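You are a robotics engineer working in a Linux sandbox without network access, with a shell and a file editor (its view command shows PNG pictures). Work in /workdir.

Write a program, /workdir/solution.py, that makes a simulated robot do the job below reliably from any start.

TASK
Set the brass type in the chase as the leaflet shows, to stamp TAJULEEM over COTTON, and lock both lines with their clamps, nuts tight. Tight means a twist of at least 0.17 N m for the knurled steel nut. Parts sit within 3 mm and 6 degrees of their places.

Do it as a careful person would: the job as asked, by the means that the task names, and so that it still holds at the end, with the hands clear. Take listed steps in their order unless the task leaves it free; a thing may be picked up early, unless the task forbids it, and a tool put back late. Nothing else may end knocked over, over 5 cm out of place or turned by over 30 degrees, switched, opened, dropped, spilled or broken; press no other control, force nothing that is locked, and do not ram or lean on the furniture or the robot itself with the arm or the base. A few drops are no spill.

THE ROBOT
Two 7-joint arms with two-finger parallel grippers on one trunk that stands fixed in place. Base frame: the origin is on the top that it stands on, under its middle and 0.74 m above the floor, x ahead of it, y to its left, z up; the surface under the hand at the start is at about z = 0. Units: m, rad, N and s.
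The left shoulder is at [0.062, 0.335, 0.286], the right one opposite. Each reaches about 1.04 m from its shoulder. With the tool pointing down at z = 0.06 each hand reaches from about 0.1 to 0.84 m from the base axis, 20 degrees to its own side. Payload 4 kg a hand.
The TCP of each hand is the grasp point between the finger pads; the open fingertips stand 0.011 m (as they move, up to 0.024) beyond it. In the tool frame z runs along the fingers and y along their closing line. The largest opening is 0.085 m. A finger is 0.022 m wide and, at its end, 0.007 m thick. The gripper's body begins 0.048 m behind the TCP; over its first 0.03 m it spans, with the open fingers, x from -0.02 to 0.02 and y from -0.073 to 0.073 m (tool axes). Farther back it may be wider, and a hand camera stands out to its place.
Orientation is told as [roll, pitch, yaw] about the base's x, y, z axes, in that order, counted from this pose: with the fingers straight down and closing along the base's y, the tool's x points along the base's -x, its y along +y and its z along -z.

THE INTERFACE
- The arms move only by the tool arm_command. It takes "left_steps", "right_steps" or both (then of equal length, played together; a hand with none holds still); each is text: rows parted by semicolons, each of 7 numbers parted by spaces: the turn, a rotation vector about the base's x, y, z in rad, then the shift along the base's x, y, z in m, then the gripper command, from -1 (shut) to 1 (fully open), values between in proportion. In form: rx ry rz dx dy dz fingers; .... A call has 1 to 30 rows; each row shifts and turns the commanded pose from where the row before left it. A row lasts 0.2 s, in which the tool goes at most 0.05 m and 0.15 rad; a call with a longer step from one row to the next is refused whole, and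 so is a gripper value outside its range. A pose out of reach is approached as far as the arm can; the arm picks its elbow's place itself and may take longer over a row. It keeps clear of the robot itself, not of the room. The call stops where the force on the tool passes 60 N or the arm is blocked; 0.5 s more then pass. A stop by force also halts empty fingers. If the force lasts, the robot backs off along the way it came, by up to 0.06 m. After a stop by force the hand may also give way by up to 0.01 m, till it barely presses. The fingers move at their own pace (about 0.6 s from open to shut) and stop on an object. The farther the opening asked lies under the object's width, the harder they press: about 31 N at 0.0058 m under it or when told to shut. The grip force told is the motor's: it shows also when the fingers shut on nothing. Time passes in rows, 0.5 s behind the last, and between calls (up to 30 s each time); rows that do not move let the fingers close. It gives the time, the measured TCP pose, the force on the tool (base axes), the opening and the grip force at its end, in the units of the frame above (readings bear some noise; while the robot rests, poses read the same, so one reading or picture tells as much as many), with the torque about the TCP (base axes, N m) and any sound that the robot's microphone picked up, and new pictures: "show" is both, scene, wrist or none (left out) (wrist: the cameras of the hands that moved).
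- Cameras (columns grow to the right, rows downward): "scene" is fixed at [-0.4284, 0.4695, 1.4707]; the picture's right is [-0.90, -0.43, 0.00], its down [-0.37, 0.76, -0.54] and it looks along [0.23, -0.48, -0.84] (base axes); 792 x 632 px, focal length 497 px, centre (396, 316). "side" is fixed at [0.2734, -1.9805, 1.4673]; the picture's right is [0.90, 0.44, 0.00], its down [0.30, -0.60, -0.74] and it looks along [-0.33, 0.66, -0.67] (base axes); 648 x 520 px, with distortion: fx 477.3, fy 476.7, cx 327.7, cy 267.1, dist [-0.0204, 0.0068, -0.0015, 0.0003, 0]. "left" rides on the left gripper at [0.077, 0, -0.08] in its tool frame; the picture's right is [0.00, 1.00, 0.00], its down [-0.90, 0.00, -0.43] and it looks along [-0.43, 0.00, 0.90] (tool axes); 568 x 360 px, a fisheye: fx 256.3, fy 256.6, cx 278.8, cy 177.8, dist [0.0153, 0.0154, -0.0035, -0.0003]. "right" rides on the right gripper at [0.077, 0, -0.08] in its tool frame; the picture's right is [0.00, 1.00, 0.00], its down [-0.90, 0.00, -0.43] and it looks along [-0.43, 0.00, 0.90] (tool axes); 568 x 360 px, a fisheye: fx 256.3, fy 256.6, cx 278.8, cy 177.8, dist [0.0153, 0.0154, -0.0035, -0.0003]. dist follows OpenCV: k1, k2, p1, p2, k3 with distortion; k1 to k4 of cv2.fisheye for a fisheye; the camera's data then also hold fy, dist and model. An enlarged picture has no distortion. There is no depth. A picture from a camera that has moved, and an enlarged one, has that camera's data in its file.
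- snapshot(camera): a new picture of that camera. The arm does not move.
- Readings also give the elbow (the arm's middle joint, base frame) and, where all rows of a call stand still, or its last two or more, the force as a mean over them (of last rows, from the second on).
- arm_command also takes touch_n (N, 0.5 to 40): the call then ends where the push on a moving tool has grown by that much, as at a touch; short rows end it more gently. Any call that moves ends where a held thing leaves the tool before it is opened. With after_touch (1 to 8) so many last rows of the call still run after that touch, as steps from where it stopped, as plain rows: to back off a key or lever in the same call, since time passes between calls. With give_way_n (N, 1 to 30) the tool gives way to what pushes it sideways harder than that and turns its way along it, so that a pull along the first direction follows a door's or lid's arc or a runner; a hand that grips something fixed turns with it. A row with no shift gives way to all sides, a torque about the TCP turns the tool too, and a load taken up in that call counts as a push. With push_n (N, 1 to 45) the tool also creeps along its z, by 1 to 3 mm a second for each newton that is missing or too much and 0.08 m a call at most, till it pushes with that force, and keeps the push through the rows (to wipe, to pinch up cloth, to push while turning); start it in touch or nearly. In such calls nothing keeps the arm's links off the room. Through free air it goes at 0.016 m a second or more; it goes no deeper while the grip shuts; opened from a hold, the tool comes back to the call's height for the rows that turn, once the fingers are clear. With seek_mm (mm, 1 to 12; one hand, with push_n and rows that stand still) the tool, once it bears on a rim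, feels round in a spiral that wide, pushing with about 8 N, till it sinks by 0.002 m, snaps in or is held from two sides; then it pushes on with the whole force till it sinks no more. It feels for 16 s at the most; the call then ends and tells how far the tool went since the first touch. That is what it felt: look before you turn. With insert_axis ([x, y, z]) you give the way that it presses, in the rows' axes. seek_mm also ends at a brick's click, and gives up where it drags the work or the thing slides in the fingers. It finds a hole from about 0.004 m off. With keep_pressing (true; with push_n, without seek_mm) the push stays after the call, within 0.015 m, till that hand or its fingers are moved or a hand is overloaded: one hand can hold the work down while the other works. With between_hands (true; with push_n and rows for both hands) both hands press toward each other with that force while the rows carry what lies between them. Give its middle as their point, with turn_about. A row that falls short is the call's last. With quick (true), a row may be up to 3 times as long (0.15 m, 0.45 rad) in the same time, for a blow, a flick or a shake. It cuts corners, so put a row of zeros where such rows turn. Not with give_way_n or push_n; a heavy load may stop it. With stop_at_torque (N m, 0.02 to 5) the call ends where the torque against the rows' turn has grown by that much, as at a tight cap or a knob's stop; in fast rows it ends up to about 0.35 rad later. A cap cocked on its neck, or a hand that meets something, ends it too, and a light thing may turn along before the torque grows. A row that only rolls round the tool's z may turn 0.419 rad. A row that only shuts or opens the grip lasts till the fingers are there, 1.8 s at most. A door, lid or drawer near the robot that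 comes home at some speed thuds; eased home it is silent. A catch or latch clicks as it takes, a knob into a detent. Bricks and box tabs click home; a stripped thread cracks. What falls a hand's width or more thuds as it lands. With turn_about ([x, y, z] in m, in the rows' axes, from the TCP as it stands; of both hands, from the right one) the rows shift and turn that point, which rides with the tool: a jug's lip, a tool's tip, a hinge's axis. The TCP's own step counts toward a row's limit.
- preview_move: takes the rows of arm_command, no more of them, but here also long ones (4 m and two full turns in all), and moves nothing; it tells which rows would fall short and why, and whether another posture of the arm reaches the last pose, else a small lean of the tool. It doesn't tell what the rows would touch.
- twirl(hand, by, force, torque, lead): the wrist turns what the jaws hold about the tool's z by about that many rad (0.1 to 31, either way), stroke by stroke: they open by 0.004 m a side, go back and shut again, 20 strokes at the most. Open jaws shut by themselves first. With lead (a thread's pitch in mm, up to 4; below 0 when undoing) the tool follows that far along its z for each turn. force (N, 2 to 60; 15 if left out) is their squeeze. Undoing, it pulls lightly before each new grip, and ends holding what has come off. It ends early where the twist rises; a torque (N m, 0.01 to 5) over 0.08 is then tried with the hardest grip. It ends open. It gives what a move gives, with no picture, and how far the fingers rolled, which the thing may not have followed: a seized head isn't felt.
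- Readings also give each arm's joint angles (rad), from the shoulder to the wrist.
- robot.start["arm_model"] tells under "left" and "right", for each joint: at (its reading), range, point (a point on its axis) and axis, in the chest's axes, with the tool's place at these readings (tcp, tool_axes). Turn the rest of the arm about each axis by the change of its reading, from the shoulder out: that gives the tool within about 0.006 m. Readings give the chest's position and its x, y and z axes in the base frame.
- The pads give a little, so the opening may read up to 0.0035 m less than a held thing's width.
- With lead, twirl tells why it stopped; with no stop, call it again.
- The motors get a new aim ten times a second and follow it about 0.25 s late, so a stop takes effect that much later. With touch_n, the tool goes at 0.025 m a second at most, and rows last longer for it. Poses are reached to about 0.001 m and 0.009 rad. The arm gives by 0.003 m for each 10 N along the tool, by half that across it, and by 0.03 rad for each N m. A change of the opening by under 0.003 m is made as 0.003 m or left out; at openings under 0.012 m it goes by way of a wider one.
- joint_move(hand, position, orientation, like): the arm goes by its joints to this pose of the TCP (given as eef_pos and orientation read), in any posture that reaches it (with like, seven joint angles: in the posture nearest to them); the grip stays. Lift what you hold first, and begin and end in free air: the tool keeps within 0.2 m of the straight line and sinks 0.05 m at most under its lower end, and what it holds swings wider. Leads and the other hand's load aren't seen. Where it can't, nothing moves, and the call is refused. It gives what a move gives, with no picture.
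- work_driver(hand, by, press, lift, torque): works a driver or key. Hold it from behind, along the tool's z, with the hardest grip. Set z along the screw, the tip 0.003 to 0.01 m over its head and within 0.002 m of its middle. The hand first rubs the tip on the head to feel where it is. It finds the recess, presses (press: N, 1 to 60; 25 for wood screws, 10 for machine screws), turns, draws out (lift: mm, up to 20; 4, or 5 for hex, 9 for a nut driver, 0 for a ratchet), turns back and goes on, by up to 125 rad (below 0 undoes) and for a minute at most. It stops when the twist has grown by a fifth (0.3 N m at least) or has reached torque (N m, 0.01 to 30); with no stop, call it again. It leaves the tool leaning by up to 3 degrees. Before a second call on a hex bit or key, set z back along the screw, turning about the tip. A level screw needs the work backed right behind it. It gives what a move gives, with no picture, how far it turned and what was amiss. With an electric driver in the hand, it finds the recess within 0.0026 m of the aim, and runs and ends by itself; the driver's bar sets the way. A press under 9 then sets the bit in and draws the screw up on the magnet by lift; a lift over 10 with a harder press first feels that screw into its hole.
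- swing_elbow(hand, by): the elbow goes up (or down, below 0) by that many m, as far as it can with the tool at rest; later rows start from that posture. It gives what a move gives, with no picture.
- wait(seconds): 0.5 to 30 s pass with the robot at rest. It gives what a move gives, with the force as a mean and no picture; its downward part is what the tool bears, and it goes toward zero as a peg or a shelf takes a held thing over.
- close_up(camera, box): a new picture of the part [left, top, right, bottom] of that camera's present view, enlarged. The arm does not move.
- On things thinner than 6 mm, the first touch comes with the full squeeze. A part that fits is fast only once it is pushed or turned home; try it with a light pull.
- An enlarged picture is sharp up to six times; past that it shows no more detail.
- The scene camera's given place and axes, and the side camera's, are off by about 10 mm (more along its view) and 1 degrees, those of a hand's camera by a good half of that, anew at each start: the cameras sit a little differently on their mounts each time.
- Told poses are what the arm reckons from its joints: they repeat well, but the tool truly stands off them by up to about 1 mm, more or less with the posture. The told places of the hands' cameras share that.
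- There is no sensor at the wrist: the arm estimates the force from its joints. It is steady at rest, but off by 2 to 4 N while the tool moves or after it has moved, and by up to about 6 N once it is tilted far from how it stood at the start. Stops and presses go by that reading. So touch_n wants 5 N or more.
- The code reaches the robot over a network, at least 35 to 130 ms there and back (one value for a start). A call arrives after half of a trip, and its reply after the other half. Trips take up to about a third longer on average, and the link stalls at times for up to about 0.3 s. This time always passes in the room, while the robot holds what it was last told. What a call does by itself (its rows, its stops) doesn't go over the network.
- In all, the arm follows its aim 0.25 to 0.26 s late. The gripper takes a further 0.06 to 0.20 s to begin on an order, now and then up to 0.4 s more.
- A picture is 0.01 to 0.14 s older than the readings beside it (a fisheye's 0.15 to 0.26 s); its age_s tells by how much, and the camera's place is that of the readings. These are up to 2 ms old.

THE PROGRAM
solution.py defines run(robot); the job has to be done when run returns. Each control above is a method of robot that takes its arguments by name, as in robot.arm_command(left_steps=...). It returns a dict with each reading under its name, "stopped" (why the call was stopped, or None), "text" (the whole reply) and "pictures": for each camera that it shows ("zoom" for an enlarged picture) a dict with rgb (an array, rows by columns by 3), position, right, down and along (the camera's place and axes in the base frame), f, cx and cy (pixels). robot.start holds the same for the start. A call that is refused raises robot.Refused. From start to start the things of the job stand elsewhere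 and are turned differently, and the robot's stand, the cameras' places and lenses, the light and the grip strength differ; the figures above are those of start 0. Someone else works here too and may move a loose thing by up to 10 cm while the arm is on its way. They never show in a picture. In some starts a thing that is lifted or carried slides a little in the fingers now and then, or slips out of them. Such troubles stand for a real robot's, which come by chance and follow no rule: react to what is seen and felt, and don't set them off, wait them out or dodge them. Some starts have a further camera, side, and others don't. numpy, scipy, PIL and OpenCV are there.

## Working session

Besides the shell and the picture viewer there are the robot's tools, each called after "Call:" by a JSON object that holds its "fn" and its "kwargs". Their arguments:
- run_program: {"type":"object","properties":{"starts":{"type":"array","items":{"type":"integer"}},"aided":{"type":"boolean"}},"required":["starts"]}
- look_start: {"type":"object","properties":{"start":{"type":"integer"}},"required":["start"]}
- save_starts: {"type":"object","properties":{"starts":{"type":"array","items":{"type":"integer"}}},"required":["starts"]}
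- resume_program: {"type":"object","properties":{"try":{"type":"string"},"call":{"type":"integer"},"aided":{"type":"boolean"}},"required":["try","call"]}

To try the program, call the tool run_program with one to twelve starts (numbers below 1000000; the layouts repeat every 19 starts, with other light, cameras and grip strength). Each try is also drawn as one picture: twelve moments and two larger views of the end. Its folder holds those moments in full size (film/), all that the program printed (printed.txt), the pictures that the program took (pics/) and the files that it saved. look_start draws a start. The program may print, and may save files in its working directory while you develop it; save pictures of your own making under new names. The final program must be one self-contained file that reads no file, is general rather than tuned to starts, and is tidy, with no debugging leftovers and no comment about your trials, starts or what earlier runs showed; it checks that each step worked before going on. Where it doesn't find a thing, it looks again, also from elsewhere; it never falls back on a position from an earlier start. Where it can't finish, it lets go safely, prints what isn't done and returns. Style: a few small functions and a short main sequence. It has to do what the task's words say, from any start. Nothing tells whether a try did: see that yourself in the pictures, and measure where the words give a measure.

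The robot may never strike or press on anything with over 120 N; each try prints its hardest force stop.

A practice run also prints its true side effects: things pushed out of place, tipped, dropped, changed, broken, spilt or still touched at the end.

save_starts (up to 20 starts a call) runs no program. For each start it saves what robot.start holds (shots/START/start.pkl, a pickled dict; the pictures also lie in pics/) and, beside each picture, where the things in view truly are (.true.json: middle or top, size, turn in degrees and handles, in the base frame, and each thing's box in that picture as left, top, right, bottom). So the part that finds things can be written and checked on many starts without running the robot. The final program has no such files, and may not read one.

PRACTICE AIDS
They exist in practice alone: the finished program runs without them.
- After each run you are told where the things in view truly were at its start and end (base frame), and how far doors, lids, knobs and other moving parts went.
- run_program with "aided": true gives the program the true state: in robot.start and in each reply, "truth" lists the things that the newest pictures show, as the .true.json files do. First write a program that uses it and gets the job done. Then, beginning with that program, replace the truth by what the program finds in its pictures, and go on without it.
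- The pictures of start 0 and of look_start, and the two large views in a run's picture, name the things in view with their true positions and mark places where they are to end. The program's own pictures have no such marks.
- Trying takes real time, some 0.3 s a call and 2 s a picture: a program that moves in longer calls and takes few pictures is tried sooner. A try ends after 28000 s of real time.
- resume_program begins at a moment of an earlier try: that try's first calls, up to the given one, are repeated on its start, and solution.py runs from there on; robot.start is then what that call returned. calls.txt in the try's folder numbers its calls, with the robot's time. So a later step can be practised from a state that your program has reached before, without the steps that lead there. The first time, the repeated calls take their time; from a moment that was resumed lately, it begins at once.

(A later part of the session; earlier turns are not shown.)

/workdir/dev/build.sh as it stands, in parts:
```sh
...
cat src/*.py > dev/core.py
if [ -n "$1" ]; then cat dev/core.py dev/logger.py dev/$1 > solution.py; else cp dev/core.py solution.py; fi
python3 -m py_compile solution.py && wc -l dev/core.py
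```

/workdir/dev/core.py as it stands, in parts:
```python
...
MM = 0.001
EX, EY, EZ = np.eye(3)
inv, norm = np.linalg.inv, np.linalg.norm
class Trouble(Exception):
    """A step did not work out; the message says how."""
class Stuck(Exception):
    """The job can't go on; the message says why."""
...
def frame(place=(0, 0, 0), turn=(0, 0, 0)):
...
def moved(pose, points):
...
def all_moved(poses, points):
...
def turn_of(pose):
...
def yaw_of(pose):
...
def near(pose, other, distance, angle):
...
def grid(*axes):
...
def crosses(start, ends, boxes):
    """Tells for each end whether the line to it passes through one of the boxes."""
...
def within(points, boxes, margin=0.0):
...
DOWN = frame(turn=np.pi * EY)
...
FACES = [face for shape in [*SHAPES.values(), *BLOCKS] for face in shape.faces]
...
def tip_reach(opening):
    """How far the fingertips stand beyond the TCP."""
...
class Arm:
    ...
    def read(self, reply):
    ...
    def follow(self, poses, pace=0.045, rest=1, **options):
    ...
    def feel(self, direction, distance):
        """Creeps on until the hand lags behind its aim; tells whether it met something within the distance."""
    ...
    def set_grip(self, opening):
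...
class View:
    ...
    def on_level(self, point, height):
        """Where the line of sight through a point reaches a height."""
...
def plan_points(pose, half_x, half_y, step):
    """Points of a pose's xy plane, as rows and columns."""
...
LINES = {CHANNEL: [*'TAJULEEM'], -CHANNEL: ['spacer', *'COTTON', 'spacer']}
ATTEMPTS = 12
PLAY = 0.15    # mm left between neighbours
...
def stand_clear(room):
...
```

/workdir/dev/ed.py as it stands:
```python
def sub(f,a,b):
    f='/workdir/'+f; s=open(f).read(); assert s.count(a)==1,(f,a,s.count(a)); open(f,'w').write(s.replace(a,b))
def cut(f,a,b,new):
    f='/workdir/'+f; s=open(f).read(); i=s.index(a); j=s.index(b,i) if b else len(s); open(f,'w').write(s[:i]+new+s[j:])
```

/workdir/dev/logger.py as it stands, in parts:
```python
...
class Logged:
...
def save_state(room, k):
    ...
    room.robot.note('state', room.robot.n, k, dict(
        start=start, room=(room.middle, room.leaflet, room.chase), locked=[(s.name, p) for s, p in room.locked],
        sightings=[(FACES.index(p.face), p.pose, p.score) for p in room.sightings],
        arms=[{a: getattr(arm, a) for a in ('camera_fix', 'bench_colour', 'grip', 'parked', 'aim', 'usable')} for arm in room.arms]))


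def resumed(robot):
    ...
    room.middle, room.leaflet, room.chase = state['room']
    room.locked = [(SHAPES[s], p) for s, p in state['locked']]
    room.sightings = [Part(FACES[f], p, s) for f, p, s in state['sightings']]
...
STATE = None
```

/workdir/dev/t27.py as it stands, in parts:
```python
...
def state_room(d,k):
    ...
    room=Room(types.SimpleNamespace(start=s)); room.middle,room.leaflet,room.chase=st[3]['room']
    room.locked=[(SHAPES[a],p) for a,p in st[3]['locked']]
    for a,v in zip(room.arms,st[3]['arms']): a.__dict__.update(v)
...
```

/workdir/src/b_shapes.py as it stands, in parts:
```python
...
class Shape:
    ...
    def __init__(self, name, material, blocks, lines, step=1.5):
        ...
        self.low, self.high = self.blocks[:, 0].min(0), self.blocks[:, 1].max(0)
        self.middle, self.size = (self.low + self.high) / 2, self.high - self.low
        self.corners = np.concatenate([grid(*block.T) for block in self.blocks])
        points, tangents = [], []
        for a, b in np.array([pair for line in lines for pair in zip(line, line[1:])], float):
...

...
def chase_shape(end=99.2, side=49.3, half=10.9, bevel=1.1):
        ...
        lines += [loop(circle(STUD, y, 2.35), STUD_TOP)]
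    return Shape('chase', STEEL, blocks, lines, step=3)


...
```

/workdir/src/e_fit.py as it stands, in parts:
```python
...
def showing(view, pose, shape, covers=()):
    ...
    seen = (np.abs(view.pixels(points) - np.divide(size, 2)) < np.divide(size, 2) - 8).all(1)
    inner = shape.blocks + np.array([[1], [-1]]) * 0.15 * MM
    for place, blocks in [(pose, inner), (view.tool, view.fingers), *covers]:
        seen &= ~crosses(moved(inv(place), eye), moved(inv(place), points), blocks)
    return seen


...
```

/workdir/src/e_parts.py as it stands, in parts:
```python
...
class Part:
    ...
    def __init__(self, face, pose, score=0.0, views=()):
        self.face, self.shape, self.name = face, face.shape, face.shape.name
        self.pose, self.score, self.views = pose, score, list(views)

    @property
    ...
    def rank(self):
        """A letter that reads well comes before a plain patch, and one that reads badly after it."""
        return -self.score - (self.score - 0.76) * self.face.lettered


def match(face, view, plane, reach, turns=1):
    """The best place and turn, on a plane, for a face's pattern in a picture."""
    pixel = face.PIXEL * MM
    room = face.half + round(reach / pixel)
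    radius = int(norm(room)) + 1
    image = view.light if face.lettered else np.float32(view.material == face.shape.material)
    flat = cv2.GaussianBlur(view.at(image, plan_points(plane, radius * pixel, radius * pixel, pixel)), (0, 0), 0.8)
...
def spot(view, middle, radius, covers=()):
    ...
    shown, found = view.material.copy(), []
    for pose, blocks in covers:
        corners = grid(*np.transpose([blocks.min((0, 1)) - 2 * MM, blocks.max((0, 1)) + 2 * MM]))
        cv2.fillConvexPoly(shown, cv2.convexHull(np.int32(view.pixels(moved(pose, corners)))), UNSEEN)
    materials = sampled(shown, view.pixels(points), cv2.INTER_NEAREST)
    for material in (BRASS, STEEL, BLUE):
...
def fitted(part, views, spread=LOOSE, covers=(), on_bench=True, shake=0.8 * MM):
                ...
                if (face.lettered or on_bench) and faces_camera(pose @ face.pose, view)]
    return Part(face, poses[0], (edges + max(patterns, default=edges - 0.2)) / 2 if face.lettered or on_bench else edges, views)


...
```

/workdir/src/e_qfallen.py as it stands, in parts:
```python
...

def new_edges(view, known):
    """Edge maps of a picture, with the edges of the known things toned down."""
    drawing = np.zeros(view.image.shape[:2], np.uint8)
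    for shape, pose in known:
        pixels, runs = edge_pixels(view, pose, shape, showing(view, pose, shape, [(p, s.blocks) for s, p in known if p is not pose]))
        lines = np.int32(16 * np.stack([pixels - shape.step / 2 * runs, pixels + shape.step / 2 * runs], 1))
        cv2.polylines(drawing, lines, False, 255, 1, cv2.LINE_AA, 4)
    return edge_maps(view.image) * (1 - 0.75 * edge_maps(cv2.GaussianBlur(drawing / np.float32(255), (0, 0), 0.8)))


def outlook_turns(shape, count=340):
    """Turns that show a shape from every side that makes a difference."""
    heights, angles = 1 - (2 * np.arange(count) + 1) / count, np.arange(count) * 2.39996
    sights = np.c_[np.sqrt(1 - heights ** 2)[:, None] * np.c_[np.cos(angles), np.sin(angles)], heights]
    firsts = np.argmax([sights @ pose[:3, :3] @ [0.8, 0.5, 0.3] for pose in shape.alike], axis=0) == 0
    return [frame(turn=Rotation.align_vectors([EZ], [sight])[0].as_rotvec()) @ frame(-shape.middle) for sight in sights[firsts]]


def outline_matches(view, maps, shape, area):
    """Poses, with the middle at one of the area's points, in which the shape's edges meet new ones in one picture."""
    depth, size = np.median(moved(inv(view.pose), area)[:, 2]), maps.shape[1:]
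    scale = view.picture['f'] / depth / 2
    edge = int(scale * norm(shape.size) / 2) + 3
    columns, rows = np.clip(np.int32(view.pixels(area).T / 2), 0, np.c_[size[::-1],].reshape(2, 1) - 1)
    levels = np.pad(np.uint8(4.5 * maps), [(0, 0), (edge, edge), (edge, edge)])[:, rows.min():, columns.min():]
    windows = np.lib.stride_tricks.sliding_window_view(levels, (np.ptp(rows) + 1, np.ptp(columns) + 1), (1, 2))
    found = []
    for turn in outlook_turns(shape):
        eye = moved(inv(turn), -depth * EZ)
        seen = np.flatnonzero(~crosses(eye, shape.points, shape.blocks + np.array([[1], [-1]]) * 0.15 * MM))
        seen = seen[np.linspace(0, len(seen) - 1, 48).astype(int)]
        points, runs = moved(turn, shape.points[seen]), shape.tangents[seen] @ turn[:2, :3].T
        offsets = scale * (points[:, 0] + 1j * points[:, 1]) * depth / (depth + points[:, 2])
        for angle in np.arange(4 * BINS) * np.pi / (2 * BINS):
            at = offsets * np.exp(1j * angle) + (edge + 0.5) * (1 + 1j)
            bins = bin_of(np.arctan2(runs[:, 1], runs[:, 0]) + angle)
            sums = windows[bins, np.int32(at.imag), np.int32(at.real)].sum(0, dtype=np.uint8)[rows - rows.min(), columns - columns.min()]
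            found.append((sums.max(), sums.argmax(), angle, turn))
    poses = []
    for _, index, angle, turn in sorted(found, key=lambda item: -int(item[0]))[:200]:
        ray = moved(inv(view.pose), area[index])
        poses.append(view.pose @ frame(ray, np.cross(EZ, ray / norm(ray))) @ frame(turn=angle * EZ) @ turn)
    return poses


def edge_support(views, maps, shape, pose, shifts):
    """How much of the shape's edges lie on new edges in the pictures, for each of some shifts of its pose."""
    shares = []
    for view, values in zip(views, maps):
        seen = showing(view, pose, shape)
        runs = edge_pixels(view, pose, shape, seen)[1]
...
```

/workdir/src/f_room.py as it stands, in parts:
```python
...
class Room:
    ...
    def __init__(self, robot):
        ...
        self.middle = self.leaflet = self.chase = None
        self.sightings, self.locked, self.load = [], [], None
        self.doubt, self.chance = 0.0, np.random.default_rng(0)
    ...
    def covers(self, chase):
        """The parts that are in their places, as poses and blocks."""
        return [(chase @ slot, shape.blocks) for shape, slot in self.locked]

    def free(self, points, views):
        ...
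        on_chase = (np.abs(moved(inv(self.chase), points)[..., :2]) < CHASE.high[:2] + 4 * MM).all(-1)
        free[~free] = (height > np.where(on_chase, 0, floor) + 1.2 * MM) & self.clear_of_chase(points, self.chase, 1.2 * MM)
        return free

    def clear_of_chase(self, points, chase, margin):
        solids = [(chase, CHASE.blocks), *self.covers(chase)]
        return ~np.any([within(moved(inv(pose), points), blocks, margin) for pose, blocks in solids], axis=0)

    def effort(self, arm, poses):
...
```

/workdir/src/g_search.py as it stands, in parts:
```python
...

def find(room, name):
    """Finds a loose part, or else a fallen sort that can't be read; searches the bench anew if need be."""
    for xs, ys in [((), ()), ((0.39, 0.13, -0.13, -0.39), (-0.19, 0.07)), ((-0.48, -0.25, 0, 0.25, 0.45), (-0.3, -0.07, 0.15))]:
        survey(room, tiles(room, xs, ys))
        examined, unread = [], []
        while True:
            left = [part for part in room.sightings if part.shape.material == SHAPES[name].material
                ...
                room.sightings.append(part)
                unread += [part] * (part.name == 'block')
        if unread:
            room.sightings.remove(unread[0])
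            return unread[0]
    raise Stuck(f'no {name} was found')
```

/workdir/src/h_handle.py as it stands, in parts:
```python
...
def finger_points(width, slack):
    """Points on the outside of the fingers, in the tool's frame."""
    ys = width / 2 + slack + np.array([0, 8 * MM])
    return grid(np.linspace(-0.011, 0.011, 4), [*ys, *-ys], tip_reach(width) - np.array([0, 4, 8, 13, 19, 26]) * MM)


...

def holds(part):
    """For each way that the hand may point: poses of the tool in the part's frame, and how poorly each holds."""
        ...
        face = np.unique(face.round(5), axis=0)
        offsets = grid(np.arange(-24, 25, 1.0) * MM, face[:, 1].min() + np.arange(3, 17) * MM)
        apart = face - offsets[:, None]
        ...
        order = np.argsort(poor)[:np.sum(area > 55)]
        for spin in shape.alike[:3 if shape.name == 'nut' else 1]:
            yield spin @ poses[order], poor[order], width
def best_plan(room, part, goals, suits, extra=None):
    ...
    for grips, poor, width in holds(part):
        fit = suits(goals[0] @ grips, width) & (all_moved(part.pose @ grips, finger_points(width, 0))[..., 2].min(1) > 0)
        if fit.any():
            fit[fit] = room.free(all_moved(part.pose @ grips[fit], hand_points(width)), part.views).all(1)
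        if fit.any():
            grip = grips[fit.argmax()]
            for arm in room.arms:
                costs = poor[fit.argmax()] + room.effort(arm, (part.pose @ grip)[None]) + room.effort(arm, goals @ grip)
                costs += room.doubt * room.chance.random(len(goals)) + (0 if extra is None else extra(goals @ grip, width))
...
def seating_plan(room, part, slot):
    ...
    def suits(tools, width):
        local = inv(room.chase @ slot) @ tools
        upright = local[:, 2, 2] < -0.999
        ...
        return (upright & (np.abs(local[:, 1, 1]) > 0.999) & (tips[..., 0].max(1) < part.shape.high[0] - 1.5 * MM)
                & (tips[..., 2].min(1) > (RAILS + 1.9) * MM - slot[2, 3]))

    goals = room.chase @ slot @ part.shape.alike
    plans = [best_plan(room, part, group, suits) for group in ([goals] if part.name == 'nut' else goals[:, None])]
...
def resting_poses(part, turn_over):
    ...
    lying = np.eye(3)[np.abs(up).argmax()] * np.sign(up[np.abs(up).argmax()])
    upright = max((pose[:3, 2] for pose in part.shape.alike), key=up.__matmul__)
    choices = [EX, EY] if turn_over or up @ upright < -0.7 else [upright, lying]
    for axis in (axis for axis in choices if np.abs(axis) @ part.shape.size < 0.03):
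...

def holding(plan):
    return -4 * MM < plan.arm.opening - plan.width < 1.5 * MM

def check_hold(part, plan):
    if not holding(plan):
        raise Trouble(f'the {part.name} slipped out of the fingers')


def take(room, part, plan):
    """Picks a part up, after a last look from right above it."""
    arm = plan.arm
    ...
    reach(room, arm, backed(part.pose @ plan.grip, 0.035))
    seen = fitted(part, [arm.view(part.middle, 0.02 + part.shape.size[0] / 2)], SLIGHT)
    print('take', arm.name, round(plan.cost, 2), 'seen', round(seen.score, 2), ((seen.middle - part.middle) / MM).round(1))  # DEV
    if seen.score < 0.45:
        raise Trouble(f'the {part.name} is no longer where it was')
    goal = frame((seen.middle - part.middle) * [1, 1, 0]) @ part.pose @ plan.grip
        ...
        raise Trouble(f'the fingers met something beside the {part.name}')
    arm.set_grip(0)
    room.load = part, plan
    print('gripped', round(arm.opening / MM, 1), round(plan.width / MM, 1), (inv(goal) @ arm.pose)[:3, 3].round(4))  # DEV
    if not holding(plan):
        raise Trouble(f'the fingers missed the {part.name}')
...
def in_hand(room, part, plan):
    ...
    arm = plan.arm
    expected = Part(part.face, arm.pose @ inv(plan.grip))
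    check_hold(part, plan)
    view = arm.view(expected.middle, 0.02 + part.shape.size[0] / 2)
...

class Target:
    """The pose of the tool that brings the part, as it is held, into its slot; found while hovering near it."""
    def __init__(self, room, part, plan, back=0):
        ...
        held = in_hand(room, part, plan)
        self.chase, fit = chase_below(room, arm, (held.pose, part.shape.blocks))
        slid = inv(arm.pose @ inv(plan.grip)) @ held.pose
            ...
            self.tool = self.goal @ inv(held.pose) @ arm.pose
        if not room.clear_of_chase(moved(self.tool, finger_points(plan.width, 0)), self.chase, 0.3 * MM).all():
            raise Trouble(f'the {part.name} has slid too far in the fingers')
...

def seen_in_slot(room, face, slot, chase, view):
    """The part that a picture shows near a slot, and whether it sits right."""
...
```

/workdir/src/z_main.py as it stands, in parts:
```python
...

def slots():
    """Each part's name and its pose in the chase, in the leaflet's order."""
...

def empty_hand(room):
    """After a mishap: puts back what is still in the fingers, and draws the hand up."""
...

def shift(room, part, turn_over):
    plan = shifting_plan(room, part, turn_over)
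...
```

```bash
cd /workdir/dev && cat > e1.py <<'E'
from ed import *
# Part gets a flag
sub('src/e_parts.py', """        self.pose, self.score, self.views = pose, score, list(views)
""", """        self.pose, self.score, self.views, self.fallen = pose, score, list(views), False
""")
sub('src/e_parts.py', """    return Part(face, poses[0], (edges + max(patterns, default=edges - 0.2)) / 2 if face.lettered or on_bench else edges, views)
""", """    score = (edges + max(patterns, default=edges - 0.2)) / 2 if face.lettered or on_bench else edges
    return Part(face, poses[0], score, views)
""")
cut('src/e_qfallen.py', 'def new_edges', 'def outlook_turns', '''def new_edges(view, known):
    """Edge maps of a picture, with the edges of the known parts toned down."""
    drawing = np.zeros(view.image.shape[:2], np.uint8)
    for part in known:
        seen = showing(view, part.pose, part.shape, [other for other in known if other is not part])
        pixels, runs = edge_pixels(view, part.pose, part.shape, seen)
        lines = np.stack([pixels - part.shape.step / 2 * runs, pixels + part.shape.step / 2 * runs], 1)
        cv2.polylines(drawing, np.int32(16 * lines), False, 255, 1, cv2.LINE_AA, 4)
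    return edge_maps(view.image) * (1 - 0.75 * edge_maps(cv2.GaussianBlur(drawing / np.float32(255), (0, 0), 0.8)))


''')
cut('src/e_qfallen.py', 'def outlook_turns', None, '''def outlook_turns(shape, count=340):
    """Turns that show a shape from every side that makes a difference."""
    heights, angles = 1 - (2 * np.arange(count) + 1) / count, np.arange(count) * 2.39996
    sights = np.c_[np.sqrt(1 - heights ** 2)[:, None] * np.c_[np.cos(angles), np.sin(angles)], heights]
    firsts = np.argmax([sights @ pose[:3, :3] @ [0.8, 0.5, 0.3] for pose in shape.alike], axis=0) == 0
    turns = [Rotation.align_vectors([EZ], [sight])[0].as_rotvec() for sight in sights[firsts]]
    return [frame(turn=turn) @ frame(-shape.middle) for turn in turns]


def map_cells(view, maps, points):
    """The columns and the rows of a view's edge maps at which points show."""
    return np.moveaxis(np.clip(np.int32(view.pixels(points) / 2 + 0.5), 0, np.subtract(maps.shape[:0:-1], 1)), -1, 0)


def outline_matches(view, maps, shape, area):
    """Poses, with the middle at one of the area's points, in which the shape's edges meet new ones in one picture."""
    depth, (columns, rows) = np.median(moved(inv(view.pose), area)[:, 2]), map_cells(view, maps, area)
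    scale = view.picture['f'] / depth / 2
    edge = int(0.6 * scale * norm(shape.size)) + 3
    levels = np.pad(np.uint8(4.5 * maps), [(0, 0), (edge, edge), (edge, edge)])[:, rows.min():, columns.min():]
    rows, columns = rows - rows.min(), columns - columns.min()
    windows = np.lib.stride_tricks.sliding_window_view(levels, (rows.max() + 1, columns.max() + 1), (1, 2))
    found = []
    for turn in outlook_turns(shape):
        seen = np.flatnonzero(~crosses(moved(inv(turn), -depth * EZ), shape.points, shape.core))
        seen = seen[np.linspace(0, len(seen) - 1, 48).astype(int)]
        points, runs = moved(turn, shape.points[seen]), shape.tangents[seen] @ turn[:2, :3].T
        offsets = scale * (points[:, 0] + 1j * points[:, 1]) * depth / (depth + points[:, 2])
        for angle in np.arange(4 * BINS) * np.pi / (2 * BINS):
            at = offsets * np.exp(1j * angle) + (edge + 0.5) * (1 + 1j)
            bins = bin_of(np.arctan2(runs[:, 1], runs[:, 0]) + angle)
            sums = windows[bins, np.int32(at.imag), np.int32(at.real)].sum(0, dtype=np.uint8)[rows, columns]
            found.append((int(sums.max()), sums.argmax(), angle, turn))
    for _, index, angle, turn in sorted(found, key=lambda item: -item[0])[:200]:
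        ray = moved(inv(view.pose), area[index])
        yield view.pose @ frame(ray, np.cross(EZ, ray / norm(ray))) @ frame(turn=angle * EZ) @ turn


def edge_support(views, maps, shape, pose, shifts):
    """How much of the shape's edges lie on new edges in the pictures, for each of some shifts of its pose."""
    shares = []
    for view, values in zip(views, maps):
        seen = showing(view, pose, shape)
        runs = edge_pixels(view, pose, shape, seen)[1]
        columns, rows = map_cells(view, values, moved(pose, shape.points[seen]) + shifts[:, None])
        shares.append(values[bin_of(np.arctan2(runs[:, 1], runs[:, 0])), rows, columns].sum(1) / (seen.sum() + 10))
    return np.mean(shares, axis=0)


def locate(shape, views, known, area):
    """The likeliest pose of a shape that lies over an area, among known parts, from pictures of several sides."""
    maps = [new_edges(view, known) for view in views]
    inside = shape.cloud[within(shape.cloud, shape.blocks, -2 * MM)][::5]

    def rated(pose, shifts):
        apart = np.mean(outside(known, moved(pose, inside) + shifts[:, None]), axis=-1) > 0.92
        support = edge_support(views, maps, shape, pose, shifts) * apart
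        return Part(shape.faces[0], frame(shifts[support.argmax()]) @ pose, support.max())

    tries = []
    for view, values in zip(views, maps):
        for pose in outline_matches(view, values, shape, area):
            middle = moved(pose, shape.middle)
            tries.append(rated(pose, np.array([view.on_level(middle, z) - middle for z in np.arange(6, 46, 1.5) * MM])))
    parts = [fitted(part, views, covers=known, on_bench=False, shake=0.2 * MM) for part in sorted(tries, key=Part.rank)[:20]]
    for part in parts:
        part.score = (part.score + rated(part.pose, np.zeros((1, 3))).score) / 2
    return min(parts, key=Part.rank)
''')
# covers become Parts
sub('src/b_shapes.py', """        self.middle, self.size = (self.low + self.high) / 2, self.high - self.low
""", """        self.middle, self.size = (self.low + self.high) / 2, self.high - self.low
        self.core = self.blocks + np.array([[0.15 * MM], [-0.15 * MM]])
""")
sub('src/b_shapes.py', "    return Shape('chase', STEEL, blocks, lines, step=3)", "    return Shape('chase', STEEL, blocks, lines, step=3).with_face([oblong(end, side)], (0, 0, RAILS))")
sub('src/e_fit.py', """    inner = shape.blocks + np.array([[1], [-1]]) * 0.15 * MM
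    for place, blocks in [(pose, inner), (view.tool, view.fingers), *covers]:
""", """    for place, blocks in [(pose, shape.core), (view.tool, view.fingers), *((c.pose, c.shape.blocks) for c in covers)]:
""")
sub('src/e_parts.py', """        return -self.score - (self.score - 0.76) * self.face.lettered
""", """        return -self.score - (self.score - 0.76) * self.face.lettered

    def at(self, pose):
        return Part(self.face, pose)


def outside(parts, points, margin=0.0):
    return ~np.any([within(moved(inv(part.pose), points), part.shape.blocks, margin) for part in parts], axis=0)
""")
sub('src/e_parts.py', """    for pose, blocks in covers:
        corners = grid(*np.transpose([blocks.min((0, 1)) - 2 * MM, blocks.max((0, 1)) + 2 * MM]))
        cv2.fillConvexPoly(shown, cv2.convexHull(np.int32(view.pixels(moved(pose, corners)))), UNSEEN)
""", """    for part in covers:
        corners = moved(part.pose, grid(*np.c_[part.shape.low - 2 * MM, part.shape.high + 2 * MM]))
        cv2.fillConvexPoly(shown, cv2.convexHull(np.int32(view.pixels(corners))), UNSEEN)
""")
sub('src/f_room.py', "self.sightings, self.locked, self.load = [], [], None", "self.sightings, self.filled, self.load = [], [], None")
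sub('src/f_room.py', '''        """The parts that are in their places, as poses and blocks."""
        return [(chase @ slot, shape.blocks) for shape, slot in self.locked]
''', '''        """The parts that are in their slots."""
        return [slot.at(chase @ slot.pose) for slot in self.filled]

    def solids(self, chase):
        return [Part(CHASE.faces[0], chase), *self.covers(chase)]
''')
sub('src/f_room.py', """        free[~free] = (height > np.where(on_chase, 0, floor) + 1.2 * MM) & self.clear_of_chase(points, self.chase, 1.2 * MM)
        return free

    def clear_of_chase(self, points, chase, margin):
        solids = [(chase, CHASE.blocks), *self.covers(chase)]
        return ~np.any([within(moved(inv(pose), points), blocks, margin) for pose, blocks in solids], axis=0)
""", """        clear = height > np.where(on_chase, 0, floor) + 1.2 * MM
        clear[on_chase] &= outside(self.solids(self.chase), points[on_chase], 1.2 * MM)
        free[~free] = clear
        return free
""")

# search: fallen parts
sub('src/g_search.py', '''def find(room, name):
    """Finds a loose part, or else a fallen sort that can't be read; searches the bench anew if need be."""
''', '''def look_by_chase(room, point, distance, radius, sight):
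    """An enlarged picture of a point, whose camera's place is set right by the chase, if that shows."""
    wide = room.look(point, distance, 0.125, along(room.chase[:3, :3] @ sight, 4))
    if wide is None:
        return None
    seen, fit = chase_seen(wide, room.chase, room.covers(room.chase))
    view = wide.arm.view(point, radius) if radius < 0.125 else wide
    if fit > 0.25:
        view.told = room.chase @ inv(seen) @ view.told
    return view


def looks_round(room, point, distance, radius):
    sights = [(0, 0, -1), (0.45, 0.3, -1), (-0.45, 0.3, -1)]
    return list(filter(None, (look_by_chase(room, point, distance, radius, sight) for sight in sights)))


def find_fallen(room, shape, middle, half_x, half_y):
    """Finds a part that lies any way up within some distance of a point, by its edges."""
    shape, known = plain_shape(shape), room.solids(room.chase)
    plane = frame([*middle[:2], 0.025], turn_of(room.chase))
    far = looks_round(room, plane[:3, 3], 0.33, 0.125)
    part = far and locate(shape, far, known, plan_points(plane, half_x, half_y, 0.8 * MM).reshape(-1, 3))
    print('located', shape.name, part and (round(part.score, 2), (moved(inv(room.chase), part.middle) / MM).round(1), part.pose[2, :3].round(2)))  # DEV
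    close = part and part.score > 0.33 and looks_round(room, part.middle, LOOK, 0.02 + shape.size[0] / 2)
    if not close:
        return None
    part = fitted(part, close, covers=known, on_bench=False, shake=0.3 * MM)
    print('  close', round(part.score, 2), (moved(inv(room.chase), part.middle) / MM).round(1), part.pose[2, :3].round(2))  # DEV
    room.robot.note('fallen', room.robot.n, shape.name, shape.size, part.pose, part.score)  # DEV
    part.views, part.fallen = close + far + [close[-1].arm.view()], True
    return part if part.score > 0.35 else None


def find(room, name):
    """Finds a loose part, or else a fallen sort that can't be read; searches the bench anew if need be."""
''')
sub('src/g_search.py', "        examined, unread = [], []\n", "        examined, unread, unclear = [], [], []\n")
sub('src/g_search.py', """                unread += [part] * (part.name == 'block')
""", """                unread += [part] * (part.name == 'block')
            else:
                unclear.append(sighting.middle)
""")
sub('src/g_search.py', """    raise Stuck(f'no {name} was found')""", """    for middle in sorted(unclear, key=lambda middle: norm(middle - room.chase[:3, 3]))[:6]:
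        part = find_fallen(room, SHAPES[name], middle, 0.03, 0.03)
        if part:
            return part
    raise Stuck(f'no {name} was found')""")

# holds
sub('src/h_handle.py', """    ys = width / 2 + slack + np.array([0, 8 * MM])
    return grid(np.linspace(-0.011, 0.011, 4), [*ys, *-ys], tip_reach(width) - np.array([0, 4, 8, 13, 19, 26]) * MM)
""", """    ys = width / 2 + slack + np.array([0, 4, 8]) * MM
    return grid(np.linspace(-0.011, 0.011, 7), [*ys, *-ys], tip_reach(width) - np.array([0, 4, 8, 13, 19, 26]) * MM)
""")
cut('src/h_handle.py', 'def holds(part)', "        offsets = grid(np.arange(-24", '''def closing_lines(part):
    """How the fingers may close: along one of the part's axes, or level on the edges of a tilted part.

    Gives each line, a direction across it, and how far above the part's middle the pads are of use.
    """
    up = part.pose[2, :3]
    lines = [(np.eye(3)[k], np.eye(3)[k - 1], 1) for k in range(2 if part.name == 'clamp' else 3)]
    if np.abs(up).max() < 0.97:
        lines += [(line / norm(line), up, 2 * MM) for line in np.cross(up, np.eye(3)) if norm(line) > 0.4]
    return lines


def holds(part):
    """For each way that the hand may point: poses of the tool in the part's frame, and how poorly each holds."""
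    shape = part.shape
    cloud = shape.cloud - shape.middle
    for (line, across, top), sign, angle in itertools.product(closing_lines(part), (1, -1), np.arange(0, 360, 10)):
        y = sign * line
        z = Rotation.from_rotvec(np.radians(angle) * y).apply(across)
        if part.pose[2, :3] @ z > -0.48:
            continue
        turn, width = np.c_[np.cross(y, z), y, z], 2 * np.abs((shape.corners - shape.middle) @ y).max()
        face = (cloud[(np.abs(cloud @ y) < 0.76 * MM) & (cloud @ z > -top)] @ turn)[:, ::2]
        face = np.unique(face.round(5), axis=0)
''')
sub('src/h_handle.py', """        for spin in shape.alike[:3 if shape.name == 'nut' else 1]:""", """        for spin in shape.alike[:3 if shape.name == 'nut' and not part.fallen else 1]:""")
sub('src/h_handle.py', """        fit = suits(goals[0] @ grips, width) & (all_moved(part.pose @ grips, finger_points(width, 0))[..., 2].min(1) > 0)
        if fit.any():
            fit[fit] = room.free(all_moved(part.pose @ grips[fit], hand_points(width)), part.views).all(1)
""", """        fit = suits(goals[0] @ grips, width)
        if fit.any():
            fit[fit] = room.free(all_moved(part.pose @ grips[fit], hand_points(width)), part.views).all(1)
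        if fit.any():
            shut = all_moved(part.pose @ grips[fit], finger_points(width, 0))
            fit[fit] = (outside(room.solids(room.chase), shut, 0.8 * MM) & (shut[..., 2] > 0)).all(1)
""")
sub('src/h_handle.py', """        local = inv(room.chase @ slot) @ tools""", """        local = inv(room.chase @ slot.pose) @ tools""")
sub('src/h_handle.py', "(RAILS + 1.9) * MM - slot[2, 3]))", "(RAILS + 1.9) * MM - slot.pose[2, 3]))")
sub('src/h_handle.py', "    goals = room.chase @ slot @ part.shape.alike", "    goals = room.chase @ slot.pose @ part.shape.alike")
sub('src/h_handle.py', """    upright = max((pose[:3, 2] for pose in part.shape.alike), key=up.__matmul__)
""", """    upright = lying if part.name == 'block' else max((pose[:3, 2] for pose in part.shape.alike), key=up.__matmul__)
""")
cut('src/h_handle.py', 'def holding(plan)', 'def take(', '''def check_hold(part, plan):
    least = part.shape.size.min() if part.fallen else plan.width
    if not least - 4 * MM < plan.arm.opening < plan.width + 3 * MM:
        raise Trouble(f'the {part.name} is not in the fingers')


''')
sub('src/h_handle.py', """    seen = fitted(part, [arm.view(part.middle, 0.02 + part.shape.size[0] / 2)], SLIGHT)
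""", """    view = arm.view(part.middle, 0.02 + part.shape.size[0] / 2)
    seen = fitted(part, [view], SLIGHT, room.solids(room.chase), on_bench=not part.fallen)
""")
sub('src/h_handle.py', "    if seen.score < 0.45:\n        raise Trouble(f'the {part.name} is no", "    if seen.score < (0.25 if part.fallen else 0.45):\n        raise Trouble(f'the {part.name} is no")
sub('src/h_handle.py', """    arm.set_grip(0)
    room.load = part, plan
""", """    room.load = part, plan
    arm.set_grip(0)
""")
sub('src/h_handle.py', """    if not holding(plan):
        raise Trouble(f'the fingers missed the {part.name}')
    arm.follow([frame(0.02 * EZ) @ arm.pose], pace=0.02, rest=0)
""", """    check_hold(part, plan)
    if not arm.follow([frame(0.02 * EZ) @ arm.pose], pace=0.02, rest=0, touch_n=20):
        let_go(room, arm)
        raise Trouble(f'the {part.name} is caught')
""")
sub('src/h_handle.py', "    expected = Part(part.face, arm.pose @ inv(plan.grip))\n", "    expected = part.at(arm.pose @ inv(plan.grip))\n")
sub('src/h_handle.py', "chase_below(room, arm, (held.pose, part.shape.blocks))", "chase_below(room, arm, held)")
sub('src/h_handle.py', "if not room.clear_of_chase(moved(self.tool, finger_points(plan.width, 0)), self.chase, 0.3 * MM).all():", "if not outside(room.solids(self.chase), moved(self.tool, finger_points(plan.width, 0)), 0.3 * MM).all():")
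sub('src/h_handle.py', '''class Target:''', '''def drag(room, part):
    """Draws a part that can't be gripped along the chase, under the shut fingertips."""
    way = room.chase[:3, 0] * (-15 * MM if moved(inv(room.chase), part.middle)[0] > -0.045 else 15 * MM)
    top = moved(part.pose, part.shape.corners)[:, 2].max()
    poses = np.array([frame([*part.middle[:2], top + tip_reach(0)], (yaw_of(room.chase) + turn) * EZ) @ DOWN
                      for turn in (-np.pi / 2, np.pi / 2)])
    arm, pose = min(itertools.product(room.arms, poses), key=lambda pair: room.effort(pair[0], pair[1][None]))
    arm.grip = 1 * MM
    reach(room, arm, backed(pose, 0.03))
    arm.follow([backed(pose, 2 * MM)], touch_n=8)
    if arm.feel(-EZ, 10 * MM):
        arm.follow([frame(way) @ arm.aim], pace=0.004, touch_n=15)
    arm.follow([backed(arm.pose, 0.035)])


class Target:''')
cut('src/h_handle.py', 'def seen_in_slot', None, '''def shows_in(slot, room, chase, view):
    """Whether a picture shows the part in its slot."""
    expected = slot.at(chase @ slot.pose)
    others = [part for part in room.solids(chase) if not near(part.pose, expected.pose, 1 * MM, 0.1)]
    seen = fitted(expected, [view], LOOSE / 2, others, on_bench=False)
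    off = inv(expected.pose) @ seen.pose  # DEV
    print('sits', slot.name, round(seen.score, 2), (off[:3, 3] / MM).round(1), np.degrees(turn_of(off)).round(1))  # DEV
    return seen.score > (0.5 if slot.name == 'clamp' else 0.65) and near(seen.pose, expected.pose, 2 * MM, 0.07)


def misplaced(room, slots):
    """The slots in which the part does not show from any of several sides."""
    for sight in ([0, 0.2, -1], [0.3, -0.2, -1], [-0.3, 0, -1]):
        unseen, slots = list(slots), []
        while unseen:
            middle = unseen[0].middle
            view = look_by_chase(room, moved(room.chase, middle + 0.01 * EZ), LOOK, 0.07, sight)
            close = [slot for slot in unseen if norm(slot.middle - middle) < 0.06]
            unseen = [slot for slot in unseen if slot not in close]
            slots += [slot for slot in close if not (view and shows_in(slot, room, room.chase, view))]
    return slots


def sits_right(room, arm, slot):
    """Whether the part shows in its slot, from where the hand is or else from farther off."""
    part = slot.at(room.chase @ slot.pose)
    chase, view = chase_below(room, arm, part)[0], arm.view(part.middle, 0.02 + part.shape.size[0] / 2)
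    return shows_in(slot, room, chase, view) or not misplaced(room, [slot])
''')
cut('src/z_main.py', 'def slots()', 'def empty_hand', '''def layout():
    """The parts at their poses in the chase, in the leaflet's order."""
    places = []
    for y, names in LINES.items():
        widths = np.array([SHAPES[name].size[0] / MM + PLAY for name in names])
        places += [(name, x, y, FLOOR) for name, x in zip(names, STOP - widths.cumsum() + widths / 2)]
    places += [('clamp', STUD - HOLE, y, FLOOR) for y in LINES] + [('nut', STUD, y, FLOOR + TAIL) for y in LINES]
    return [Part(SHAPES[name].faces[0], frame(np.multiply(place, MM))) for name, *place in places]


SLOTS = layout()


''')
cut('src/z_main.py', 'def shift(', None, '''def shift(room, part, turn_over=False):
    """Carries a part to a bare spot on the bench."""
    plan = shifting_plan(room, part, turn_over)
    print('shift', turn_over, plan and plan.goal[:3, 3].round(3))  # DEV
    if plan is None:
        if part.fallen:
            drag(room, part)
        raise Trouble(f'there is no way to take hold of the {part.name}')
    take(room, part, plan)
    put_down(room, part, plan)


def clear_chase(room, shape):
    """Carries a part that lies loose on the chase to the bench."""
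    for failures in range(8):
        part, room.doubt = find_fallen(room, shape, room.chase[:3, 3], 0.11, 0.06), 0.15 * failures
        if part is None:
            return
        try:
            shift(room, part)
        except Trouble as trouble:
            print('Trying again:', trouble)
            empty_hand(room)


def undo_knocked(room):
    """Takes each unlocked line apart again, as far as the first part that is out of place."""
    for y in LINES:
        line = [slot for slot in room.filled if slot.middle[1] * y > 0]
        wrong = misplaced(room, line) if line and line[-1].name != 'nut' else []
        while set(wrong) & set(line):
            print('unlocking', line[-1].name)  # DEV
            room.filled.remove(line[-1])
            clear_chase(room, line.pop().shape)


def fill(room, slot, failures, turn_over):
    """Brings a part to its slot, or else to a bare spot, from where the hand can do it in one go."""
    part, room.doubt = find(room, slot.name), 0.15 * failures
    plan = part.name == slot.name and not part.fallen and failures % 4 < 3 and seating_plan(room, part, slot)
    try:
        if plan:
            take(room, part, plan)
            {'clamp': seat_clamp, 'nut': seat_nut}.get(slot.name, seat_type)(room, part, plan)
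            if not sits_right(room, plan.arm, slot):
                raise (Stuck if slot.name == 'nut' else Trouble)(f'the {slot.name} does not sit right')
            room.filled.append(slot)
        else:
            shift(room, part, turn_over=part.name == 'block' and not part.fallen and turn_over)
    except Trouble as trouble:
        print('Trying again:', trouble)
        empty_hand(room)
        clear_chase(room, SHAPES.get(part.name, slot.shape))
        undo_knocked(room)
        survey(room, [part.middle])
        return False
    return True


def get_ready(room):
    find_chase(room)
    for arm in room.arms:
        arm.usable = calibrate(room, arm) or calibrate(room, arm)
    if room.chase is None:
        raise Stuck('the chase could not be measured')


def run(robot):
    pass
''')
E
python3 e1.py
```

```text
(no output)
```

```bash
cd /workdir/dev && cat > e2.py <<'E'
from ed import *
cut('src/z_main.py', 'def fill(', 'def get_ready', '''def advance(room, slot, tries):
    """Brings a part to its slot; or first to a bare spot, if the hand can't do it in one go."""
    part, room.doubt = find(room, slot.name), 0.1 * tries
    plan = part.name == slot.name and not part.fallen and tries % 5 < 4 and seating_plan(room, part, slot)
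    try:
        if plan:
            take(room, part, plan)
            {'clamp': seat_clamp, 'nut': seat_nut}.get(slot.name, seat_type)(room, part, plan)
            if not sits_right(room, plan.arm, slot):
                raise (Stuck if slot.name == 'nut' else Trouble)(f'the {slot.name} does not sit right')
            room.filled.append(slot)
        else:
            shift(room, part, turn_over=part.name == 'block' and not part.fallen and tries % 2)
    except Trouble as trouble:
        print('Trying again:', trouble)
        empty_hand(room)
        clear_chase(room, SHAPES.get(part.name, slot.shape))
        undo_knocked(room)
        survey(room, [part.middle])


def empty_slots(room):
    return [slot for slot in SLOTS if slot not in room.filled]


def fill_chase(room):
    tries = collections.Counter()
    while empty_slots(room):
        slot = empty_slots(room)[0]
        if tries[slot] == ATTEMPTS:
            raise Stuck(f'the {slot.name} could not be set')
        advance(room, slot, tries[slot])
        tries[slot] += 1


''')
cut('src/z_main.py', 'def run(', None, '''def run(robot):
    room = Room(robot)
    try:
        get_ready(room)
        fill_chase(room)
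        wrong = misplaced(room, SLOTS)
        print('Out of place: ' + ', '.join(slot.name for slot in wrong) if wrong else 'Both lines are locked.')
    except (Stuck, Trouble, robot.Refused) as reason:
        print(f'Stopped, as {reason}. Not done:', ', '.join(slot.name for slot in empty_slots(room)))
    stand_clear(room)
''')
sub('src/z_main.py','ATTEMPTS = 12','ATTEMPTS = 15')
sub('dev/logger.py', "locked=[(s.name, p) for s, p in room.locked],", "locked=[(s.name, s.pose) for s in room.filled],")
sub('dev/logger.py', "for p in room.sightings],", "for p in room.sightings if p.face in FACES],")
sub('dev/logger.py', "    room.locked = [(SHAPES[s], p) for s, p in state['locked']]", "    room.filled = [slot for slot in SLOTS if any(np.allclose(slot.pose, p) for _, p in state['locked'])]")
sub('dev/t27.py', "    room.locked=[(SHAPES[a],p) for a,p in st[3]['locked']]", "    room.filled=[slot for slot in SLOTS if any(np.allclose(slot.pose, p) for _, p in st[3]['locked'])]")
open('try1.py','w').write('''

_run, _Room, _get_ready, _advance = run, Room, get_ready, advance
def Room(robot):
    return resumed(robot)[0] if STATE else _Room(Logged(robot))
def get_ready(room):
    if not STATE: _get_ready(room)
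LAST = 20
def advance(room, slot, tries):
    k = SLOTS.index(slot)
    if k >= LAST: raise Stuck('practice ends here')
    if tries == 0: print('==', k, slot.name, 'call', room.robot.n, 'cpu', round(_time.process_time())); save_state(room, k)
    room.now = k, tries
    _advance(room, slot, tries)
    if len(room.filled) == 20: print('== 20 call', room.robot.n); save_state(room, 20)
def run(robot):
    _run(robot)
    print(' ' * 3000)
''')
open('drops.py','w').write(open('try1.py').read()+'''

SEED = 0
_Target = Target
class Target(_Target):
    """dev only: lets the part go once for each slot, somewhere on the last stretch of its way"""
    done = set()
    def __init__(self, room, part, plan, back=0):
        k, tries = room.now
        if k not in self.done:
            self.done.add(k); arm = plan.arm; rng = np.random.default_rng([SEED, k])
            hover = frame((0.042 - plan.goal[2, 3]) * EZ - back * MM * room.chase[:3, 0]) @ plan.goal @ plan.grip
            wild = rng.random() < 0.5
            off = rng.normal(size=3) * ([0.012, 0.012, 0] if wild else [0.002, 0.002, 0]) + [0, 0, rng.uniform(0, 0.03 if wild else 0.01)]
            reach(room, arm, frame(off) @ hover @ frame(turn=rng.normal(size=3) * ([0.02, 0.1, 0.3] if wild else [0.01, 0.08, 0.03])))
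            print('DROP', part.name, wild, (off / MM).round())
            arm.grip = plan.width + 4 * MM
            arm.follow([frame(rng.normal(size=3) * [0.012, 0.012, 0] * wild) @ arm.aim], pace=0.008)
            arm.set_grip(0)
        super().__init__(room, part, plan, back)
''')
E
python3 e2.py && cd .. && dev/build.sh drops.py && python3 -m pyflakes dev/core.py 2>/dev/null; grep -n "locked\|clear_of_chase\|holding(" dev/core.py; echo "LAST = 8" >> solution.py; python3 dev/state.py 026_start0 1
```

```text
1656 dev/core.py
1594:    """Takes each unlocked line apart again, as far as the first part that is out of place."""
1653:        print('Out of place: ' + ', '.join(slot.name for slot in wrong) if wrong else 'Both lines are locked.')
call 78
```

Call:
{"fn": "resume_program", "kwargs": {"try": "026_start0", "call": 78}}

```text
start 0: the program ran to its end; ended at 1321 s after 713 calls; force stops 0; side effects: none; picture: runs/028_start0/film.png
truly, at the start (base frame, m): brass t letter middle [0.486, -0.287, 0.012], turned 31.0 degrees; brass a letter middle [0.216, -0.11, 0.012], turned 3.0 degrees; brass j letter middle [0.438, 0.14, 0.012], turned -19.0 degrees; brass u letter middle [0.09, -0.182, 0.012], turned 1.0 degrees; brass l letter middle [0.258, 0.139, 0.012], turned -167.0 degrees; brass e letter middle [0.229, -0.245, 0.012], turned 138.0 degrees; brass e letter middle [0.361, -0.28, 0.012], turned 5.0 degrees; brass m letter middle [0.124, 0.091, 0.012], turned -178.0 degrees; blue wedge clamp middle [0.432, 0.259, 0.01], turned 167.0 degrees; blank spacer middle [0.124, 0.174, 0.01], turned 108.0 degrees; brass c letter middle [0.386, 0.39, 0.022], turned 68.0 degrees; brass o letter middle [0.513, -0.132, 0.012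], turned -97.0 degrees; brass t letter middle [0.321, 0.251, 0.02], turned -97.0 degrees; brass t letter middle [0.164, -0.266, 0.012], turned 108.0 degrees; brass o letter middle [0.19, 0.126, 0.012], turned 13.0 degrees; brass n letter middle [0.483, -0.089, 0.012], turned -134.0 degrees
truly, at the end (base frame, m): brass t letter middle [0.381, 0.001, 0.02], turned -90.0 degrees; brass a letter middle [0.381, 0.016, 0.02], turned -90.0 degrees; brass j letter middle [0.381, 0.03, 0.02], turned -90.0 degrees; brass u letter middle [0.381, 0.044, 0.02], turned -90.0 degrees; brass l letter middle [0.247, 0.153, 0.012], turned -122.0 degrees; brass e letter middle [0.229, -0.245, 0.012], turned 138.0 degrees; brass e letter middle [0.361, -0.28, 0.012], turned 5.0 degrees; brass m letter middle [0.124, 0.091, 0.012], turned -178.0 degrees; blue wedge clamp middle [0.432, 0.259, 0.01], turned 167.0 degrees; blank spacer middle [0.124, 0.174, 0.01], turned 108.0 degrees; brass c letter middle [0.386, 0.39, 0.022], turned 68.0 degrees; brass o letter middle [0.513, -0.132, 0.012], turned -97.0 degrees; brass t letter middle [0.321, 0.251, 0.02], turned -97.0 degrees; brass t letter middle [0.164, -0.266, 0.012], turned 108.0 degrees; brass o letter middle [0.185, 0.12, 0.012], turned 11.0 degrees; brass n letter middle [0.483, -0.089, 0.012], turned -134.0 degrees
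```

```bash
cd /workdir && grep -v "^sits\|^  floor\|^  slid\|^aim\|^ *$" runs/028_start0/printed.txt | sed 's/np.float64//g' | cut -c1-120 | head -120
```

```text
== 1 A call 78 cpu 0
examined A [ 0.217 -0.11   0.015] 0.9 -> ('A', (0.88))
take left 1.34 seen 0.91 [ 0.5  2.7 -0.3]
gripped 20.9 20.8 [ 0.0002 -0.0002 -0.0001]
DROP A False [-2. -2.  1.]
Trying again: the fingers are empty
located block ((0.63), array([60.1, 27.4, 22. ]), array([-0.01, -0.71, -0.7 ]))
  close 0.76 [60.1 27.3 22.6] [-0.   -0.73 -0.69]
shift False [0.277 0.037 0.012]
take left 3.01 seen 0.81 [0.1 0.9 0.1]
gripped 16.5 16.3 [ 0.0003 -0.0004  0.0001]
located block ((0.29), array([36.3, 65.4,  3.2]), array([-0.34, -0.59, -0.73]))
examined A [0.267 0.03  0.015] 0.96 -> ('A', (0.92))
take left 0.93 seen 0.9 [ 0.  -0.1 -0. ]
gripped 20.9 20.8 [-0.0004 -0.0001 -0.0004]
== 2 J call 177 cpu 30
examined J [0.439 0.14  0.015] 0.9 -> ('J', (0.88))
take left 1.36 seen 0.88 [ 0.1 -0.   0.1]
gripped 20.9 20.8 [-0.0002  0.0002 -0.0005]
DROP J True [ -4. -12.   3.]
Trying again: the fingers are empty
located block ((0.64), array([ 35.3, -29.5,  17.9]), array([-0.78, -0.  , -0.62]))
  close 0.87 [ 35.3 -29.7  18.2] [-0.8 -0.  -0.6]
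shift False [0.263 0.001 0.007]
take left 1.84 seen 0.91 [-0.4  0.4  0.3]
gripped 23.1 21.8 [-0.0003  0.0001 -0.0006]
located block ((0.29), array([35.4, 68.1,  5.1]), array([-0.34, -0.59, -0.74]))
examined block [ 0.268 -0.008  0.007] 1.0 -> ('J', (0.78))
shift False [ 0.253 -0.057  0.007]
take left 1.43 seen 0.76 [ 0.1  0.4 -0.1]
gripped 23.1 21.8 [-0.0002 -0.0006 -0.0005]
examined J [ 0.248 -0.048  0.007] 1.0 -> ('J', (0.73))
shift False [0.277 0.077 0.007]
take right 1.28 seen 0.71 [ 0.8 -1.3 -0.1]
gripped 23.1 21.8 [ 0.0002 -0.0006 -0.0001]
examined J [0.268 0.072 0.007] 1.0 -> ('J', (0.78))
shift False [0.248 0.203 0.007]
take right 1.05 seen 0.73 [ 0.3 -0.2 -0.1]
gripped 23.1 21.8 [ 0.0006 -0.0005 -0.0009]
examined J [0.248 0.192 0.007] 1.0 -> ('J', (0.8))
shift False [0.273 0.041 0.007]
take right 1.05 seen 0.76 [-0.5 -1.1 -0.3]
gripped 23.1 21.8 [-0.0004  0.      0.0002]
examined J [0.268 0.032 0.007] 1.0 -> ('J', (0.76))
shift False [ 0.257 -0.013  0.007]
take left 1.33 seen 0.74 [-0.9  1.8  0.2]
gripped 23.1 21.8 [ 0.0003 -0.0008 -0.0004]
examined J [ 0.248 -0.008  0.007] 1.0 -> ('J', (0.73))
shift False [0.193 0.081 0.007]
take right 1.31 seen 0.72 [ 0.8 -1.8  0.1]
gripped 23.1 21.8 [0.0005 0.0001 0.0003]
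examined J [0.188 0.072 0.007] 1.0 -> ('J', (0.82))
shift False [0.248 0.003 0.007]
take left 1.95 seen 0.74 [-1.   1.3  0.3]
gripped 23.1 21.8 [ 0.0002 -0.0001 -0.0004]
examined J [ 0.248 -0.008  0.007] 1.0 -> ('J', (0.83))
shift False [0.273 0.041 0.007]
take left 1.44 seen 0.71 [-0.7 -0.4 -0.8]
gripped 23.1 21.8 [-0.     -0.0002 -0.0004]
examined J [0.268 0.032 0.007] 1.0 -> ('J', (0.82))
shift False [0.268 0.072 0.001]
take left 4.77 seen 0.74 [-0.4 -1.  -0.8]
gripped 20.9 20.8 [ 0.     -0.0002  0.0002]
examined J [0.268 0.072 0.012] 1.0 -> ('J', (0.91))
take left 1.78 seen 0.89 [-0.1 -0.2 -0. ]
gripped 20.9 20.8 [-0.0009  0.001   0.0004]
== 3 U call 545 cpu 104
examined U [ 0.091 -0.181  0.015] 0.91 -> ('U', (0.92))
take left 0.67 seen 0.9 [-0.1 -0.4 -0.3]
gripped 20.9 20.8 [ 0.0002 -0.0001 -0.0003]
DROP U False [1. 1. 3.]
Trying again: the fingers are empty
located block ((0.61), array([11. , 26.8, 19.5]), array([-0.84,  0.  , -0.54]))
  close 0.89 [11.2 26.7 20. ] [-0.83 -0.   -0.55]
shift False [0.263 0.023 0.009]
take left 1.75 seen 0.92 [0.4 0.9 0.2]
gripped 23.1 21.8 [-0.      0.0002 -0.0005]
located block ((0.3), array([33.6, 66.5,  4.7]), array([-0.34, -0.56, -0.75]))
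examined block [0.268 0.032 0.009] 1.0 -> ('U', (0.74))
shift False [ 0.248 -0.008  0.001]
take left 3.81 seen 0.85 [ 0.7 -0.1 -0.2]
gripped 20.9 20.8 [-0.0002  0.0006 -0.0002]
examined U [ 0.248 -0.008  0.012] 1.0 -> ('U', (0.92))
take left 0.78 seen 0.89 [-0.2 -0.4 -0.1]
gripped 20.9 20.8 [ 0.0001 -0.     -0.0001]
== 4 L call 662 cpu 137
examined L [0.257 0.14  0.015] 0.95 -> ('L', (0.91))
take left 1.26 seen 0.92 [-0.1 -0.1  0. ]
gripped 20.9 20.8 [-0.0001 -0.0002 -0.0005]
DROP L False [-2.  1.  8.]
Trying again: the fingers are empty
located block ((0.58), array([17.7, 25.6, 22.5]), array([-0.57, -0.67, -0.47]))
  close 0.75 [17.7 25.3 23. ] [-0.58 -0.68 -0.44]
shift False [0.263 0.041 0.012]
take left 3.44 seen 0.85 [ 0.1  0.5 -0.1]
gripped 20.9 20.8 [ 0.0001 -0.0002 -0.0003]
Trying again: the fingers are empty
located block ((0.3), array([35.8, 67.7,  3.9]), array([-0.34, -0.55, -0.76]))
examined L [ 0.308 -0.412  0.015] 0.72 -> None
examined block [0.52  0.061 0.014] 0.82 -> None
examined block [0.27  0.055 0.01 ] 0.79 -> ('L', (0.79))
shift False [0.257 0.112 0.007]
take right 1.0 seen 0.76 [-0.6 -0.3 -0.4]
gripped 20.9 20.8 [ 0.0003  0.0001 -0.0001]
examined L [0.268 0.112 0.007] 1.0 -> ('L', (0.79))
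shift False [0.248 0.152 0.001]
take right 4.19 seen 0.84 [-0.2 -0.3 -0.3]
gripped 20.9 20.8 [ 0.0006 -0.0003 -0.0005]
Stopped, as the right arm could not get out of the way. Not done: L, E, E, M, spacer, C, O, T, T, O, N, spacer, clamp, c
```

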